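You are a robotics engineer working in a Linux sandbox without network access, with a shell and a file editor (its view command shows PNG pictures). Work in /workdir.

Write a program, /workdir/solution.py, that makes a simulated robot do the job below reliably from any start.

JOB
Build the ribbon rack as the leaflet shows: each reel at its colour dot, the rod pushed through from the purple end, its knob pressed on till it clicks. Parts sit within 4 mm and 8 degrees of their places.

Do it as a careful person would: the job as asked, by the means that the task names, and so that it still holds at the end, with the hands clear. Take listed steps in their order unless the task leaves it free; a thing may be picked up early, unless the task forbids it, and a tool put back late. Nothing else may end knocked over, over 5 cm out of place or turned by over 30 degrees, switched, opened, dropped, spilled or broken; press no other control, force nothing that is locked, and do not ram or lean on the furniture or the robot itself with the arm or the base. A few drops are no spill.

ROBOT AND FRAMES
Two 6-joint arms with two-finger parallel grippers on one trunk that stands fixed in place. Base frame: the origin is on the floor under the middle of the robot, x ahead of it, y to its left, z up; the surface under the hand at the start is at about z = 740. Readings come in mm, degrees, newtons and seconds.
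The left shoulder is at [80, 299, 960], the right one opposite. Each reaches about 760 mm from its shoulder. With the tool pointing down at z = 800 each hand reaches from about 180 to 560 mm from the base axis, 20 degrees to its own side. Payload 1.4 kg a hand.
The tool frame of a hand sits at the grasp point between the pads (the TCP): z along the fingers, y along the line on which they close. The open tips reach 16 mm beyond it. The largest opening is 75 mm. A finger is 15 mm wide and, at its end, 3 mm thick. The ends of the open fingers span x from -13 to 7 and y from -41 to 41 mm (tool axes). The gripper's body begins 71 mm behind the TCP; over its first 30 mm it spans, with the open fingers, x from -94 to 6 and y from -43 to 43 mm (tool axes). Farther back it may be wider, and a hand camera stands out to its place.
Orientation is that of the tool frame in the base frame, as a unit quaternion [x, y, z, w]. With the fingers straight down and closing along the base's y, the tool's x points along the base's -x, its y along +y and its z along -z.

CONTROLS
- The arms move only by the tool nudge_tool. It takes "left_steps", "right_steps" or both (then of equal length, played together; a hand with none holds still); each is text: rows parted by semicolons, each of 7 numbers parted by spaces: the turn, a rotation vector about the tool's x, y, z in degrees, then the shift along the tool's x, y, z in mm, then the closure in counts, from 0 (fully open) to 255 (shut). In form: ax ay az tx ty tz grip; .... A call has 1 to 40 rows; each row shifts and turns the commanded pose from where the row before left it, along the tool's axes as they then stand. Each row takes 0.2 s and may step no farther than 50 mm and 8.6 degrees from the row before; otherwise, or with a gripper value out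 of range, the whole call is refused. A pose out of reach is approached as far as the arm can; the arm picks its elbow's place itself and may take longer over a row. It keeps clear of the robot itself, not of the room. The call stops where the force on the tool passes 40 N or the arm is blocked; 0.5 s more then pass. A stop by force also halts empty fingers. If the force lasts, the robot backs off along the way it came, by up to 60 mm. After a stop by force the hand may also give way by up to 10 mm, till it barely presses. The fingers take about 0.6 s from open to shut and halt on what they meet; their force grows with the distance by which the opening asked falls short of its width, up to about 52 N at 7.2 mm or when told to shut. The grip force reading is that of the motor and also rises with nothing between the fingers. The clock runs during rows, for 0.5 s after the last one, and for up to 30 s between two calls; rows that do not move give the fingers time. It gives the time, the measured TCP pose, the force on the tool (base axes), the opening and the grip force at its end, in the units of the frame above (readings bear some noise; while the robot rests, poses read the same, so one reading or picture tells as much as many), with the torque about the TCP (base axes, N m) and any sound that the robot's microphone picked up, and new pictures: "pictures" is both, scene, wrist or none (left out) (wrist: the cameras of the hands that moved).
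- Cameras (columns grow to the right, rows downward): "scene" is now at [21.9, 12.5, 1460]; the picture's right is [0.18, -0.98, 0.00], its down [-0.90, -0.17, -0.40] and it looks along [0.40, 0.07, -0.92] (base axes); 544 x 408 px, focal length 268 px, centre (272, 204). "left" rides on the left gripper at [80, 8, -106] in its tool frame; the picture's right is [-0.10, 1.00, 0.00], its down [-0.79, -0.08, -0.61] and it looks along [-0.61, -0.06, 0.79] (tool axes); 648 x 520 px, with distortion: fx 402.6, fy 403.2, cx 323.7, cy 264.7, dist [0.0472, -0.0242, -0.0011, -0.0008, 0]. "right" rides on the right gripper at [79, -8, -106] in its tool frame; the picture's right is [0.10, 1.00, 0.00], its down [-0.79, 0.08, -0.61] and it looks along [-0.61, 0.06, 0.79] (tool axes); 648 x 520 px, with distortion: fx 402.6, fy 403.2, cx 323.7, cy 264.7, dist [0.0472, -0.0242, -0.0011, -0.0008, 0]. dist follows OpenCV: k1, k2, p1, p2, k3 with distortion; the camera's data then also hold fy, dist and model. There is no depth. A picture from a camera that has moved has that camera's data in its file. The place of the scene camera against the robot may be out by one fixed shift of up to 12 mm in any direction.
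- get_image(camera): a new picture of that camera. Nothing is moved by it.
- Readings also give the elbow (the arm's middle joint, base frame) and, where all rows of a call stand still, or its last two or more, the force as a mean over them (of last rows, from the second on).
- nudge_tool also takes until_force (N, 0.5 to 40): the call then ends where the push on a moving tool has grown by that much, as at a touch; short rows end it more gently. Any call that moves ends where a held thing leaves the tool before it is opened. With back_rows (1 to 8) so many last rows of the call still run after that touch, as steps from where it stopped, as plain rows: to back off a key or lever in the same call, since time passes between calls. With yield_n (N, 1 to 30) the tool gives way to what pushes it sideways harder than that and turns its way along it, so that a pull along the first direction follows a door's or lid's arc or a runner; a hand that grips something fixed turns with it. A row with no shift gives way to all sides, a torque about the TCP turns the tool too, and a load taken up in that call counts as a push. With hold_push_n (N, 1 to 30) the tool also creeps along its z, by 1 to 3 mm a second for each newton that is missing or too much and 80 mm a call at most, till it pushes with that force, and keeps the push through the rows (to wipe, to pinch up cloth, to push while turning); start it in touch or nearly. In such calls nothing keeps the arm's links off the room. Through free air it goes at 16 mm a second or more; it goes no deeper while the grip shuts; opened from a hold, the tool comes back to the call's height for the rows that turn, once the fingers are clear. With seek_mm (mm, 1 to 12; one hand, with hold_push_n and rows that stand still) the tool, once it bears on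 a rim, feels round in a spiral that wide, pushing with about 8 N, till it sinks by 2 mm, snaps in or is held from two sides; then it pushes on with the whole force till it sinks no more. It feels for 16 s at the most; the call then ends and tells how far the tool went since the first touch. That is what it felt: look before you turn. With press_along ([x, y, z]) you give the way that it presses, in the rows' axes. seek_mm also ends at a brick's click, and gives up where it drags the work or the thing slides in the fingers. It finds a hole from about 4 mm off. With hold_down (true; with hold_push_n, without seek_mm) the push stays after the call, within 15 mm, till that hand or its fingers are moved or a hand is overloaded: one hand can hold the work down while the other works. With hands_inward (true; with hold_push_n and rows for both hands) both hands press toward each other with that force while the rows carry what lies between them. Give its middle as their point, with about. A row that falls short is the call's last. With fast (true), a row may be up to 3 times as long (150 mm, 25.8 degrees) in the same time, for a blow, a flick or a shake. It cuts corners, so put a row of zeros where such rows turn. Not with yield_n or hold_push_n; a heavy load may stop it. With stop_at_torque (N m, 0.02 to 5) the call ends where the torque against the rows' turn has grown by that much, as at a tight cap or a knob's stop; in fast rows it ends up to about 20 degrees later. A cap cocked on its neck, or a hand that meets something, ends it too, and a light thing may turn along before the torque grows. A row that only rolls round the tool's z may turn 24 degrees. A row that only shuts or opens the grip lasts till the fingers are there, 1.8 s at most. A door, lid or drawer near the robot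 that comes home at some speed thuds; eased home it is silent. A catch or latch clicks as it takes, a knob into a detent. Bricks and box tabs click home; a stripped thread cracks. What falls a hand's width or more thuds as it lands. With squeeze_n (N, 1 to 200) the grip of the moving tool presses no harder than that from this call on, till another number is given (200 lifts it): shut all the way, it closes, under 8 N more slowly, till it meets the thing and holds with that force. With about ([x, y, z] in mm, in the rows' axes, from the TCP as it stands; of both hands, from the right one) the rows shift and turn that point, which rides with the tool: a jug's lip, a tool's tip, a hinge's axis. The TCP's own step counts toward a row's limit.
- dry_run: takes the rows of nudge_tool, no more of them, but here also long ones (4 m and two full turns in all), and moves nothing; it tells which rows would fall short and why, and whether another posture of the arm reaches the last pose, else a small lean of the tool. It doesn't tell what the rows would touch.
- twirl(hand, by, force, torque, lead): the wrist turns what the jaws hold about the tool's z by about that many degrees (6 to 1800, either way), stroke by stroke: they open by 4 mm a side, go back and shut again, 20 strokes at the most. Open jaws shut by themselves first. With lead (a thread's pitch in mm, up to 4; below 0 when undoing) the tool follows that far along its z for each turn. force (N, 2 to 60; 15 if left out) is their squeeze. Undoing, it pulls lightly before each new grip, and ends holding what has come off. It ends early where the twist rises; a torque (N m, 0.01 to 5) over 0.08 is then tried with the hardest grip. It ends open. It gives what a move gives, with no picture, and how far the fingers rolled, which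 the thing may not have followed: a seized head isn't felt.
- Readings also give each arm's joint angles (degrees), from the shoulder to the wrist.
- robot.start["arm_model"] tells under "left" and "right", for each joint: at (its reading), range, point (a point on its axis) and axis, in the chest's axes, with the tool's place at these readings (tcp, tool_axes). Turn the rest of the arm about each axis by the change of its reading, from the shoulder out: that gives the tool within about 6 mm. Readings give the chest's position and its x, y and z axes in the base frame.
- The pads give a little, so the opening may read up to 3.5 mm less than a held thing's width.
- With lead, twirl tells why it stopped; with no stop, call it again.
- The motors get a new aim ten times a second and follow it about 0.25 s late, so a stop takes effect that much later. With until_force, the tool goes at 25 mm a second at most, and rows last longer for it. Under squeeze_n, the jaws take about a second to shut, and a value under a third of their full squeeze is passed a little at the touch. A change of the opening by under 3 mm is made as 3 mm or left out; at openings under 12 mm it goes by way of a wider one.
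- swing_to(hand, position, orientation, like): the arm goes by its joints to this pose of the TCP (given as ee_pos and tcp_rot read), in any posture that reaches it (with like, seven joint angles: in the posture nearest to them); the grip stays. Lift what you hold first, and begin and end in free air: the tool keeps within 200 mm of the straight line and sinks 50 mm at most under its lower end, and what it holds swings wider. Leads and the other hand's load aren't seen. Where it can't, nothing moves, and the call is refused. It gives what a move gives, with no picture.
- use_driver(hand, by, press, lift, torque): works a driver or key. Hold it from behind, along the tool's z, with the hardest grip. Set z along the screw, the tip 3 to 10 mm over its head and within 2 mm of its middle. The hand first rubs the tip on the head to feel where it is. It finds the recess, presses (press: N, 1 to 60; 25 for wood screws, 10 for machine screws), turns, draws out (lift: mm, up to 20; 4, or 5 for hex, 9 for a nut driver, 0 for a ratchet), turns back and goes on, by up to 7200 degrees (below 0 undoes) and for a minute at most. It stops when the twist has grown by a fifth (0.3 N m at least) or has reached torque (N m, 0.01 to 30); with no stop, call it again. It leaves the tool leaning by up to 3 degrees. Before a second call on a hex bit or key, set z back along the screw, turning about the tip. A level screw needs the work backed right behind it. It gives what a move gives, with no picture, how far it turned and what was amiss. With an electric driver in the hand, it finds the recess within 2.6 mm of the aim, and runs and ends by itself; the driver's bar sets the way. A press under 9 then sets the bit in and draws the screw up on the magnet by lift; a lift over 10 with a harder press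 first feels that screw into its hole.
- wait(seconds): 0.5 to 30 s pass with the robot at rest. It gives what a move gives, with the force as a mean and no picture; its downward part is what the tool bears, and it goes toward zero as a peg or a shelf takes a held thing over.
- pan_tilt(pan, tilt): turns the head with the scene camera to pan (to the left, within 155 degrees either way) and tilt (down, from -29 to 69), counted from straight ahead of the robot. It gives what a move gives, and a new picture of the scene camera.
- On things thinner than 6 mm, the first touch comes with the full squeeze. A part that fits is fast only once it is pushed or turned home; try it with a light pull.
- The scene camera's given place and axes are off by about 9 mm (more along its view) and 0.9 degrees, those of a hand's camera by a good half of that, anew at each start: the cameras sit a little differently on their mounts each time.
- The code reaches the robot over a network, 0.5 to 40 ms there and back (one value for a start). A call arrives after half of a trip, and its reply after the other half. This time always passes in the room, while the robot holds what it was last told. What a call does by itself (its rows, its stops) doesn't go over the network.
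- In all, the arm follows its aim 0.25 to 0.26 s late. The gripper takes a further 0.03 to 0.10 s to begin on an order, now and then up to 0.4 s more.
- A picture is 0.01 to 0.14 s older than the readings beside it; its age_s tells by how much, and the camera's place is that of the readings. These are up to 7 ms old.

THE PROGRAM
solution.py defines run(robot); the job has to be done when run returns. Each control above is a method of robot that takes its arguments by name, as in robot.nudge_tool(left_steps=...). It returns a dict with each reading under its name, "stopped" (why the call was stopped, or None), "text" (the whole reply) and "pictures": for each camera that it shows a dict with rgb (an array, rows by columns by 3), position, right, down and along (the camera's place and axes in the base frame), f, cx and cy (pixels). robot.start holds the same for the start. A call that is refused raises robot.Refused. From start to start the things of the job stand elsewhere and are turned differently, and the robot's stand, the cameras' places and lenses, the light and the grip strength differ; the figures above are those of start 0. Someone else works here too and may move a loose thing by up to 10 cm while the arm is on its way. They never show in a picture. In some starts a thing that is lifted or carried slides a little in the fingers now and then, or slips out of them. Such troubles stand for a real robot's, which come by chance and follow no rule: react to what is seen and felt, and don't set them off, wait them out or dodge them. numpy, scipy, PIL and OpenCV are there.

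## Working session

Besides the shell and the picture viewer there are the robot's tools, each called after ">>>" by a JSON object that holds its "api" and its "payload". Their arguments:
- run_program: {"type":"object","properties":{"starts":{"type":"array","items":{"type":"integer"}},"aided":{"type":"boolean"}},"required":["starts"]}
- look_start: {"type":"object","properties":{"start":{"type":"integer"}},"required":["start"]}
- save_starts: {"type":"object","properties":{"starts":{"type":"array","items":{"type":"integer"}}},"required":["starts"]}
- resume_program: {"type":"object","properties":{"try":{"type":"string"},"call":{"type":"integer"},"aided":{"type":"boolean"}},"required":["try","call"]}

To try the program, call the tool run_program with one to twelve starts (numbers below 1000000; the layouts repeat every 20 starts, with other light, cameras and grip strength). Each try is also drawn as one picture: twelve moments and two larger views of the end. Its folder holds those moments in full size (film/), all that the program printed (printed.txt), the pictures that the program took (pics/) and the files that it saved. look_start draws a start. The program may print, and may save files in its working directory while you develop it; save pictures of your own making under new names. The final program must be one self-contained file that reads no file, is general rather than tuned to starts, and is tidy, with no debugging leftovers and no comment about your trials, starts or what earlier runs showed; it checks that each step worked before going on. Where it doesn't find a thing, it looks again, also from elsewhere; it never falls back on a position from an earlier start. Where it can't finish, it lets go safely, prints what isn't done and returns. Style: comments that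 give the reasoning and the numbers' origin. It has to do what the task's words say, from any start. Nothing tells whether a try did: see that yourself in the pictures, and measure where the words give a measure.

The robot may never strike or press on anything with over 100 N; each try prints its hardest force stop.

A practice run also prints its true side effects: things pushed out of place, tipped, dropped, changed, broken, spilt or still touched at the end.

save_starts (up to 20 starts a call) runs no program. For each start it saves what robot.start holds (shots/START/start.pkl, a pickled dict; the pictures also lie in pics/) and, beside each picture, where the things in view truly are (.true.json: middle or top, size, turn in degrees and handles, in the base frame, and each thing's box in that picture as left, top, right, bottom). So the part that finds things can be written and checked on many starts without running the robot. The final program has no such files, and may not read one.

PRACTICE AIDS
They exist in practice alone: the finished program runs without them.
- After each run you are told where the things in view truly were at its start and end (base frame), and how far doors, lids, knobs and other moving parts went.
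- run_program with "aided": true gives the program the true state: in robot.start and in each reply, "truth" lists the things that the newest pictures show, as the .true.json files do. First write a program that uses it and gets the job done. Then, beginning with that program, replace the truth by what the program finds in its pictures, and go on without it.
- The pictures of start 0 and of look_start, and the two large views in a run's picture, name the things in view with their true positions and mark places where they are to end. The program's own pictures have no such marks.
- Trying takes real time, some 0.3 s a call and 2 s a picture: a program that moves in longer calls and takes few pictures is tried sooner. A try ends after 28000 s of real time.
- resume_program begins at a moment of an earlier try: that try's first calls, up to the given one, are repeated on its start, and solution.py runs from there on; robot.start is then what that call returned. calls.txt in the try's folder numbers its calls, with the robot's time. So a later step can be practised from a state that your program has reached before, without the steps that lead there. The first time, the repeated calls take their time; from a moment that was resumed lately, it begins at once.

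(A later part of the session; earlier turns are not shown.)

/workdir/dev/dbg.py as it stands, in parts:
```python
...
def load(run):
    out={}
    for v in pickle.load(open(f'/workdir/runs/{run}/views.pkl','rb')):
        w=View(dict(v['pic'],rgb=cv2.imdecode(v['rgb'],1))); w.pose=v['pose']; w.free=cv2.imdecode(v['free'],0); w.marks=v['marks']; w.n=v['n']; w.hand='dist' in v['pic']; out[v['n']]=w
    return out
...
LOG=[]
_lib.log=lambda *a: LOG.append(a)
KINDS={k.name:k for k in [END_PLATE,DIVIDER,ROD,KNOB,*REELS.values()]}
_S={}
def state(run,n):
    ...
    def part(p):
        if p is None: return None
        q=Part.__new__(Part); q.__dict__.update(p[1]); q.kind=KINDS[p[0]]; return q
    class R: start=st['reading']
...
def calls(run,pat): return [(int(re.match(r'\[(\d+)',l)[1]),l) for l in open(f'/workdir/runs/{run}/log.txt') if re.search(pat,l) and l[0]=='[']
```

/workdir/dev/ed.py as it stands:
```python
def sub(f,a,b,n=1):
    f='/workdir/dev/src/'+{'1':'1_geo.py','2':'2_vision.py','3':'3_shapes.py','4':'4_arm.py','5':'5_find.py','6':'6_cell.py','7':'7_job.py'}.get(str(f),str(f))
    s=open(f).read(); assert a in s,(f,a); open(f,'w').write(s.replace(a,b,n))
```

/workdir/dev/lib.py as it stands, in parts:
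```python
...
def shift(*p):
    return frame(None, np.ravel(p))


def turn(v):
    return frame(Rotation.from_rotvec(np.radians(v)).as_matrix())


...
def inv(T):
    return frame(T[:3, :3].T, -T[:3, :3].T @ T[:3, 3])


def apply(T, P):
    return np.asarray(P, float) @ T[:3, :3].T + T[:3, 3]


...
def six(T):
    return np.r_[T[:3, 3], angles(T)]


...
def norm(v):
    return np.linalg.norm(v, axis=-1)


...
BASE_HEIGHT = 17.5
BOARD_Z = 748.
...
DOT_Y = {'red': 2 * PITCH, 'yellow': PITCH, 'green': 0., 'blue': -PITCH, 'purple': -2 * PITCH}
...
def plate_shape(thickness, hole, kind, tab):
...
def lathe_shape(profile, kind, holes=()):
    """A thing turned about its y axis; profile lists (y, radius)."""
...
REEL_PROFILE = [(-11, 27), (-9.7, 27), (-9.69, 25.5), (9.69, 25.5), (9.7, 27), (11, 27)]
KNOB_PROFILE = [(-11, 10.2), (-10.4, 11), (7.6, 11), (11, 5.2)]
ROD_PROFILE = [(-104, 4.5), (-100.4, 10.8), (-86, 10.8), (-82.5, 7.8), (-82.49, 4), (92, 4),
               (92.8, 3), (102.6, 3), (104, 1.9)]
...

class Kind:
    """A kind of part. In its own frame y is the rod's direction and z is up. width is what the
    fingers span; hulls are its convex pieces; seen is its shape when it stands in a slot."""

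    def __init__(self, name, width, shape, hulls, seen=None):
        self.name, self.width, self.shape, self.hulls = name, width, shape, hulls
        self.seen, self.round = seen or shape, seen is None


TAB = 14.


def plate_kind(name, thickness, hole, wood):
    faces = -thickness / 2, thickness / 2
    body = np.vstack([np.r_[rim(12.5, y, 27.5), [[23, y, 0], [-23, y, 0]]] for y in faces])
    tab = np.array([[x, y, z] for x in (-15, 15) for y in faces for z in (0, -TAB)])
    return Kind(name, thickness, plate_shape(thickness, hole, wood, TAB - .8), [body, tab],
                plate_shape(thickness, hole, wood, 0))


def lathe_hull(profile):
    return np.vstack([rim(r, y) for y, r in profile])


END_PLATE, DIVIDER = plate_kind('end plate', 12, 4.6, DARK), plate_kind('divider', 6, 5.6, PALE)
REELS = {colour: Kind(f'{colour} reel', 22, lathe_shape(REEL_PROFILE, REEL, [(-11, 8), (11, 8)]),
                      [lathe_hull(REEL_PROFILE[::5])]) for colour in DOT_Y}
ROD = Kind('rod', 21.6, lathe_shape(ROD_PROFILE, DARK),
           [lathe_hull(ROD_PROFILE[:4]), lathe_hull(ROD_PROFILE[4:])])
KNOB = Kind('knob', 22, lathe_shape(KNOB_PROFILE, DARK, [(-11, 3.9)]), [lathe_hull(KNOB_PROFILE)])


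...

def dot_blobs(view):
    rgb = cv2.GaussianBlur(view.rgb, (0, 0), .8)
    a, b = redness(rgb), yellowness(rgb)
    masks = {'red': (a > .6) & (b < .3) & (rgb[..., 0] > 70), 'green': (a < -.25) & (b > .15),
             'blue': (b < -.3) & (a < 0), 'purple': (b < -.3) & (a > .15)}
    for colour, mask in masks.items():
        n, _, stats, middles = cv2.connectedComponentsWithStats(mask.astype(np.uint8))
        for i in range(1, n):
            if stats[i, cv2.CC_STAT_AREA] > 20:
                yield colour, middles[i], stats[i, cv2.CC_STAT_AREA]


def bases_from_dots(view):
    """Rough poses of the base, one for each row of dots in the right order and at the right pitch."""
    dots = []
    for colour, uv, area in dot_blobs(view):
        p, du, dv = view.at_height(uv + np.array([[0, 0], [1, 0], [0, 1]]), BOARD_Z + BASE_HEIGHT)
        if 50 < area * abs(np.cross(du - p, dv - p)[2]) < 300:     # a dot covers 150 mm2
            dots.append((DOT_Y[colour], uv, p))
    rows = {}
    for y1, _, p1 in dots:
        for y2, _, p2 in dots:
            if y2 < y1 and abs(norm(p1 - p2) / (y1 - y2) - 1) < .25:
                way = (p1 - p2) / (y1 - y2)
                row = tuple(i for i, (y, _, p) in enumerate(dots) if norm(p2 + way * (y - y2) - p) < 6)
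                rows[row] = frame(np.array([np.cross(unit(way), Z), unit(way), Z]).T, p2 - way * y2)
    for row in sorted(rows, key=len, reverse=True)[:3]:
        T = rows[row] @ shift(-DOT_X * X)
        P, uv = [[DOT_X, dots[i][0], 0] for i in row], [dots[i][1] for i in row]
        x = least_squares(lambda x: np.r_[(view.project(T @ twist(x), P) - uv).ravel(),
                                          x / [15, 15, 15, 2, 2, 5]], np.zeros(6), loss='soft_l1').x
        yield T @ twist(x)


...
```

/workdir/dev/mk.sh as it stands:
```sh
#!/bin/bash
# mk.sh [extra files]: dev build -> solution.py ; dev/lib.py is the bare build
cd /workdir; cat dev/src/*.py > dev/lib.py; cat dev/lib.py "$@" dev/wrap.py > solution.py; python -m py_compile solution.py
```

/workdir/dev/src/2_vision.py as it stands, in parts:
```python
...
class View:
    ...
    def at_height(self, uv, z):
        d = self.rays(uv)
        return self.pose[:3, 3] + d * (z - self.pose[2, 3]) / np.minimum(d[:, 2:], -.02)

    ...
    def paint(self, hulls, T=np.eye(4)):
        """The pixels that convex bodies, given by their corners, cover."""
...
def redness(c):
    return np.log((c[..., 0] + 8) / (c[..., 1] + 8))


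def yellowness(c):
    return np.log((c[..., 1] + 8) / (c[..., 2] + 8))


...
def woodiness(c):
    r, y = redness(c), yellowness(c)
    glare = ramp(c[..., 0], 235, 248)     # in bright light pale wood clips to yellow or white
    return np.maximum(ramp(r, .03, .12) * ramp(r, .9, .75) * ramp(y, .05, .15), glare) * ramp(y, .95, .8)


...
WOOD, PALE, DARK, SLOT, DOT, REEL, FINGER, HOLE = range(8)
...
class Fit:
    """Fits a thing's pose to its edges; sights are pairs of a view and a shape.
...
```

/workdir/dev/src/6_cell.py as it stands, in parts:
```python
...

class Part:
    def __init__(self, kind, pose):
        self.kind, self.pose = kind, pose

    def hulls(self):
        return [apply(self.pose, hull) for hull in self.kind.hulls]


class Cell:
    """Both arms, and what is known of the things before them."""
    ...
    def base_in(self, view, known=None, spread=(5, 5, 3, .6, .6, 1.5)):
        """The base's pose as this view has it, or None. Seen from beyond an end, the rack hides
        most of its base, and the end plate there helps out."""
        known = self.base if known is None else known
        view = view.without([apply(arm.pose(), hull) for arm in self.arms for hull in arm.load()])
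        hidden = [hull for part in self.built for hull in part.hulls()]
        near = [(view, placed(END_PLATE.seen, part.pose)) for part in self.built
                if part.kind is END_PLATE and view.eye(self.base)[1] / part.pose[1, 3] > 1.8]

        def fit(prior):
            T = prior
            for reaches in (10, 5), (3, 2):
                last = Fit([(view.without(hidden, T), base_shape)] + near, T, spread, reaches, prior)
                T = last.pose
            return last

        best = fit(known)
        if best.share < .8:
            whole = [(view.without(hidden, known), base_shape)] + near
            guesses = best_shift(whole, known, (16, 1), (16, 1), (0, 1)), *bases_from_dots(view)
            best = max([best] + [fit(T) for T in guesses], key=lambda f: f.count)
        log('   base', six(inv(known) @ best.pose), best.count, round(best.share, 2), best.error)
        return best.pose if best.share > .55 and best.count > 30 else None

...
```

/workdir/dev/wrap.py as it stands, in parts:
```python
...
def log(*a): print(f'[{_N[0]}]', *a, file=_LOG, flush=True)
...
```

```bash
cd /workdir; cp -r dev/src dev/src_ctx4; cat dev/ed.py; python - <<'P'
import sys; sys.path.insert(0,'dev')
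from ed import sub
sub(3,'''class Kind:
    """A kind of part. In its own frame y is the rod's direction and z is up. width is what the
    fingers span; hulls are its convex pieces; seen is its shape when it stands in a slot."""

    def __init__(self, name, width, shape, hulls, seen=None):
        self.name, self.width, self.shape, self.hulls = name, width, shape, hulls
        self.seen, self.round = seen or shape, seen is None
''','''class Kind:
    """A kind of part. In its own frame y is the rod's direction and z is up. width is what the
    fingers span, hulls are its convex pieces and rests the ways in which it may lie on the board."""

    def __init__(self, name, colour, width, shape, hulls, rests, in_slot=None):
        self.name, self.colour, self.width, self.shape, self.hulls = name, colour, width, shape, hulls
        self.rests = [shift(0, 0, BOARD_Z + height) @ turn(tilt) for height, tilt in rests]
        self.round, self.in_slot = in_slot is None, in_slot

    def stands(self, T):
        return not self.round and T[2, 2] > .8

    def seen(self, T):
        """The shape and the hulls that show at T: a plate that stands has its tab in a slot."""
        return (self.in_slot, self.hulls[:1]) if self.stands(T) else (self.shape, self.hulls)
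''')
sub(3,'''def plate_kind(name, thickness, hole, wood):''','''def plate_kind(name, colour, thickness, hole, wood):''')
sub(3,'''    return Kind(name, thickness, plate_shape(thickness, hole, wood, TAB - .8), [body, tab],
                plate_shape(thickness, hole, wood, 0))''','''    # In its holder, 16 mm high; cocked there after a slip; flat on the board.
    rests = [(16, 0 * X), (20, 15 * Y), (20, -15 * Y), (thickness / 2, 90 * X)]
    return Kind(name, colour, thickness, plate_shape(thickness, hole, wood, TAB - .8), [body, tab], rests,
                plate_shape(thickness, hole, wood, 0))''')
sub(3,'''END_PLATE, DIVIDER = plate_kind('end plate', 12, 4.6, DARK), plate_kind('divider', 6, 5.6, PALE)
REELS = {colour: Kind(f'{colour} reel', 22, lathe_shape(REEL_PROFILE, REEL, [(-11, 8), (11, 8)]),
                      [lathe_hull(REEL_PROFILE[::5])]) for colour in DOT_Y}
ROD = Kind('rod', 21.6, lathe_shape(ROD_PROFILE, DARK),
           [lathe_hull(ROD_PROFILE[:4]), lathe_hull(ROD_PROFILE[4:])])
KNOB = Kind('knob', 22, lathe_shape(KNOB_PROFILE, DARK, [(-11, 3.9)]), [lathe_hull(KNOB_PROFILE)])
''','''END_PLATE = plate_kind('end plate', 'dark wood', 12, 4.6, DARK)
DIVIDER = plate_kind('divider', 'pale wood', 6, 5.6, PALE)
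REELS = {colour: Kind(f'{colour} reel', colour, 22, lathe_shape(REEL_PROFILE, REEL, [(-11, 8), (11, 8)]),
                      [lathe_hull(REEL_PROFILE[::5])], [(28, 0 * X), (11, 90 * X)]) for colour in DOT_Y}
ROD = Kind('rod', 'wood', 21.6, lathe_shape(ROD_PROFILE, DARK),
           [lathe_hull(ROD_PROFILE[:4]), lathe_hull(ROD_PROFILE[4:])], [(18, 0 * X), (7, -2.4 * X)])
KNOB = Kind('knob', 'dark wood', 22, lathe_shape(KNOB_PROFILE, DARK, [(-11, 3.9)]),
            [lathe_hull(KNOB_PROFILE)], [(11, 0 * X), (11, 90 * X)])
KINDS = END_PLATE, DIVIDER, *REELS.values(), ROD, KNOB


class Part:
    def __init__(self, kind, pose):
        self.kind, self.pose = kind, pose

    def hulls(self):
        return [apply(self.pose, hull) for hull in self.kind.hulls]
''')
sub(6,'''class Part:
    def __init__(self, kind, pose):
        self.kind, self.pose = kind, pose

    def hulls(self):
        return [apply(self.pose, hull) for hull in self.kind.hulls]


''','')
sub(6,'END_PLATE.seen','END_PLATE.in_slot')
sub(5,'''def dot_blobs(view):
    rgb = cv2.GaussianBlur(view.rgb, (0, 0), .8)
    a, b = redness(rgb), yellowness(rgb)
    masks = {'red': (a > .6) & (b < .3) & (rgb[..., 0] > 70), 'green': (a < -.25) & (b > .15),
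             'blue': (b < -.3) & (a < 0), 'purple': (b < -.3) & (a > .15)}
    for colour, mask in masks.items():
        n, _, stats, middles = cv2.connectedComponentsWithStats(mask.astype(np.uint8))
        for i in range(1, n):
            if stats[i, cv2.CC_STAT_AREA] > 20:
                yield colour, middles[i], stats[i, cv2.CC_STAT_AREA]
''','''def grown(mask, pixels):
    return cv2.dilate(mask, np.ones((2 * pixels + 1,) * 2, np.uint8))


def middle_of(mask):
    m = cv2.moments(mask)
    return np.array([m['m10'], m['m01']]) / max(m['m00'], 1)


def blobs(view, colours):
    """Patches of these colours. Each limit lies about midway between the colours that it parts;
    as (redness, yellowness) they are: mat (0, .15), pale wood (.25, .45), dark wood (.45, .3),
    red (1.6, -.1), yellow (.3, 2), green (-.95, .65), blue (-.45, -.75), purple (.7, -.9)."""
    rgb = cv2.GaussianBlur(view.rgb, (0, 0), .8)
    r, y = redness(rgb), yellowness(rgb)
    masks = {'red': (r > .7) & (abs(y) < .35), 'yellow': y > 1, 'green': (r < -.3) & (y > .15),
             'blue': (y < -.3) & (r < 0), 'purple': (y < -.35) & (r > .15),
             'wood': (woodiness(rgb) > .7) & (y > .12)}
    for colour in colours:
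        mask = cv2.morphologyEx(masks[colour].astype(np.uint8), cv2.MORPH_OPEN, np.ones((3, 3), np.uint8))
        for contour in cv2.findContours(mask, cv2.RETR_EXTERNAL, cv2.CHAIN_APPROX_SIMPLE)[0]:
            if cv2.contourArea(contour) > 15:
                yield colour, cv2.drawContours(np.zeros_like(mask), [contour], 0, 1, cv2.FILLED)


def lay_over(view, blob, kind):
    """The resting pose in which a part of this kind covers the blob best, and their overlap (0 to 1)."""
    middle, best = middle_of(blob), (0, None)
    for rest in kind.rests:
        hulls = kind.seen(rest)[1]
        centre = np.vstack(hulls).mean(0)
        z = apply(rest, centre)[2]
        spot = view.at_height(middle, z)[0]

        def overlap(yaw):
            T = turn(yaw * Z) @ rest
            T = shift(spot - apply(T, centre)) @ T
            T = shift(spot - view.at_height(middle_of(view.paint(hulls, T)), z)[0]) @ T
            mask = view.paint(hulls, T)
            return cv2.countNonZero(mask & blob) / cv2.countNonZero(mask | blob), yaw, T

        yaw, ends = 0, cv2.fitLine(cv2.findNonZero(blob), cv2.DIST_L2, 0, .01, .01)[:2].T * [[9], [-9]]
        if kind is ROD:       # so thin a thing overlaps only when it lies along the blob
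            way = np.subtract(*view.at_height(middle + ends, z))
            yaw = np.degrees(np.arctan2(-way[0], way[1]))
        _, yaw, _ = max(overlap(yaw + more) for more in range(0, 360, 180 if kind is ROD else 20))
        share, _, T = max(overlap(yaw + more) for more in range(-12, 13, 3))
        if share > best[0]:
            best = share, T
    return best


def parts_in(view, kinds):
    """The parts of these kinds that lie on the mat and show as a whole."""
    edge = grown(1 - view.free, 2)
    edge[[0, -1]] = edge[:, [0, -1]] = 1
    for colour, blob in blobs(view, {kind.colour.split()[-1] for kind in kinds}):
        around, inside = view.rgb[grown(blob, 9) > grown(blob, 4)], view.rgb[blob > 0]
        # The mat is greener than table and leaflet, whose drawings look much like the parts.
        on_mat = np.mean((yellowness(around) - redness(around) > .1) & (redness(around) < .05)) > .35
        if len(inside) < 150 or (blob & edge).any() or not on_mat:
            continue
        shade = 'pale ' if np.median(yellowness(inside) - redness(inside)) > .04 else 'dark '
        laid = [(*lay_over(view, blob, kind), kind) for kind in kinds if kind.colour in (colour, shade + colour)]
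        share, T, kind = max(laid, key=lambda each: each[0], default=(0, None, None))
        if share > .6:
            fit = Fit([(view, kind.seen(T)[0])], T, (4, 4, 4, 2, 2, 4), (6, 3, 2))
            log('  blob', kind.name, round(share, 2), round(fit.share, 2), fit.count, six(fit.pose))
            if fit.share > .6:
                yield Part(kind, fit.pose)
''')
sub(5,'''    for colour, uv, area in dot_blobs(view):
        p, du, dv = view.at_height(uv + np.array([[0, 0], [1, 0], [0, 1]]), BOARD_Z + BASE_HEIGHT)
        if 50 < area * abs(np.cross(du - p, dv - p)[2]) < 300:     # a dot covers 150 mm2''','''    for colour, blob in blobs(view, DOT_Y):
        uv = middle_of(blob)
        p, du, dv = view.at_height(uv + np.array([[0, 0], [1, 0], [0, 1]]), BOARD_Z + BASE_HEIGHT)
        if 50 < blob.sum() * abs(np.cross(du - p, dv - p)[2]) < 300:     # a dot covers 150 mm2''')
P
sed -i 's/^KINDS={k.name/KN={k.name/; s/q.kind=KINDS\[/q.kind=KN[/' dev/dbg.py; dev/mk.sh; cat > dev/t42.py <<'P'
import time,os
lay={END_PLATE:[(-81,-255,764),(19,-305,764)],DIVIDER:[(-81,-205,764),(-81,-305,764),(19,-205,764),(19,-255,764)],ROD:[(134,-28,766)],KNOB:[(134,158,759)],
         REELS['purple']:[(-71,180,776)],REELS['red']:[(-71,230,776)],REELS['green']:[(-71,280,776)],REELS['yellow']:[(34,230,776)],REELS['blue']:[(34,280,776)]}
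res={};bad=[]
for run in sorted(os.listdir('runs')):
    if run[:3] not in('019','020') or not os.path.exists(f'runs/{run}/views.pkl'): continue
    n0=calls(run,'true base')[0][0]; n1=calls(run,'PLATE')[0][0]
    V=[v for v in load(run).values() if n0<v.n<=n1]; j=state(run,n1); t=time.time()
    for v in V:
        LOG.clear()
        for p in parts_in(v,KINDS):
            T=inv(j.base)@p.pose; d=min((T[:3,3]-np.array(q)+[0,0,765.5] for q in lay[p.kind]),key=norm)
            ax=T[:3,1]; yaw=np.degrees(np.arctan2(-ax[0],ax[1])); yaw=yaw if p.kind in(ROD,KNOB) else (yaw+90)%180-90
            e=np.r_[d,yaw,np.degrees(np.arcsin(ax[2])),0 if p.kind.round else np.degrees(np.arcsin(T[2,0])),LOG[-1][2],LOG[-1][3]]
            if norm(d)>8 or abs(e[3:6]).max()>8: print(run,v.n,p.kind.name,e)
            else: res.setdefault(p.kind.name,[]).append(e)
        for l in LOG:
            if l[3]<=.6: print('rejected',run,v.n,l)
    print(run,len(V),round(time.time()-t,1),end='; ')
print()
for k,e in res.items(): e=np.array(e); print(k,len(e),'mean',e.mean(0),'max',abs(e[:,:6]).max(0),'min',e[:,6:].min(0))
P
dev/py < dev/t42.py
```

```text
def sub(f,a,b,n=1):
    f='/workdir/dev/src/'+{'1':'1_geo.py','2':'2_vision.py','3':'3_shapes.py','4':'4_arm.py','5':'5_find.py','6':'6_cell.py','7':'7_job.py'}.get(str(f),str(f))
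    s=open(f).read(); assert a in s,(f,a); open(f,'w').write(s.replace(a,b,n))
019_start2 34 divider [ -6.48  -1.68   3.42  -0.5   -0.66 -14.94   0.83   1.  ]
019_start2 37 knob [ -0.17   0.88  -0.02 -13.86  -0.08   0.     0.83   0.8 ]
019_start2 3 2.3; 019_start3 34 divider [ -7.26  -2.68   2.69  -0.38  -1.   -14.81   0.85   0.98]
019_start3 4 3.5; 019_start4 36 knob [  -1.43   -5.73   -1.25 -174.06   -0.64    0.      0.93    0.92]
019_start4 39 knob [-0.98  1.96 -0.85 -8.98 -0.21  0.    0.94  0.66]
019_start4 4 3.7; 019_start5 34 divider [ -6.28  -2.92   3.87   0.12  -0.92 -14.92   0.67   0.94]
019_start5 36 knob [-2.07 -4.21 -0.74  8.13  0.45  0.    0.9   0.8 ]
019_start5 4 4.2; rejected 019_start6 41 ('  blob', 'knob', 0.96, 0.6, 32, array([434.13, 268.06, 757.92,   0.14,  -0.  ,   1.25]))
019_start6 4 3.2; 019_start7 39 knob [ -2.36   1.45  -0.36 179.84  -0.13   0.     0.91   0.78]
019_start7 4 2.3; 020_start23 42 rod [ 7.63 -3.16  0.29 -0.27 -0.57  0.    0.9   0.94]
020_start23 42 knob [ 8.35 -1.6  -1.11  2.02  0.37  0.    0.93  0.84]
020_start23 4 3.7; 020_start26 35 divider [  0.49  -3.29   4.52  -0.53   0.5  -15.2    0.82   0.94]
rejected 020_start26 37 ('  blob', 'knob', 0.88, 0.59, 47, array([451.29, 237.17, 758.08,   0.23,   0.03,  13.2 ]))
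rejected 020_start26 40 ('  blob', 'blue reel', 0.79, 0.43, 35, array([ 356.07,  368.6 ,  774.98,   -0.08,    1.28, -176.04]))
020_start26 4 2.8; 020_start36 34 divider [  0.7   -1.93   4.1   -0.11   0.4  -15.29   0.86   0.95]
020_start36 36 knob [-1.67 -4.34 -0.57 19.19  0.27  0.    0.86  0.63]
020_start36 4 5.2; 020_start48 39 knob [ -0.47   1.02  -0.38 -10.21  -0.24   0.     0.93   0.78]
020_start48 4 3.5; 
divider 18 mean [-0.36 -2.64  0.16  0.08  0.6   0.18  0.85  0.93] max [2.15 3.76 0.9  0.69 1.25 0.54] min [0.76 0.86]
end plate 7 mean [ 0.56 -2.71 -1.16 -0.42  0.32  0.39  0.94  0.87] max [2.44 3.59 2.76 0.67 0.53 0.82] min [0.89 0.84]
purple reel 1 mean [ 0.23  1.92 -3.   -0.03 -0.39  0.    0.87  0.94] max [0.23 1.92 3.   0.03 0.39 0.  ] min [0.87 0.94]
yellow reel 10 mean [-0.77  2.31 -0.63 -0.21 -0.2   0.    0.85  0.89] max [1.8  3.56 1.84 0.52 0.6  0.  ] min [0.84 0.86]
rod 17 mean [-0.18  0.01 -2.81  0.18  0.34  0.    0.91  0.91] max [2.28 4.33 4.63 0.61 1.23 0.  ] min [0.86 0.75]
knob 20 mean [-1.26  0.14 -1.03  1.19  0.18  0.    0.93  0.8 ] max [3.86 4.28 1.92 7.48 0.56 0.  ] min [0.88 0.6 ]
```

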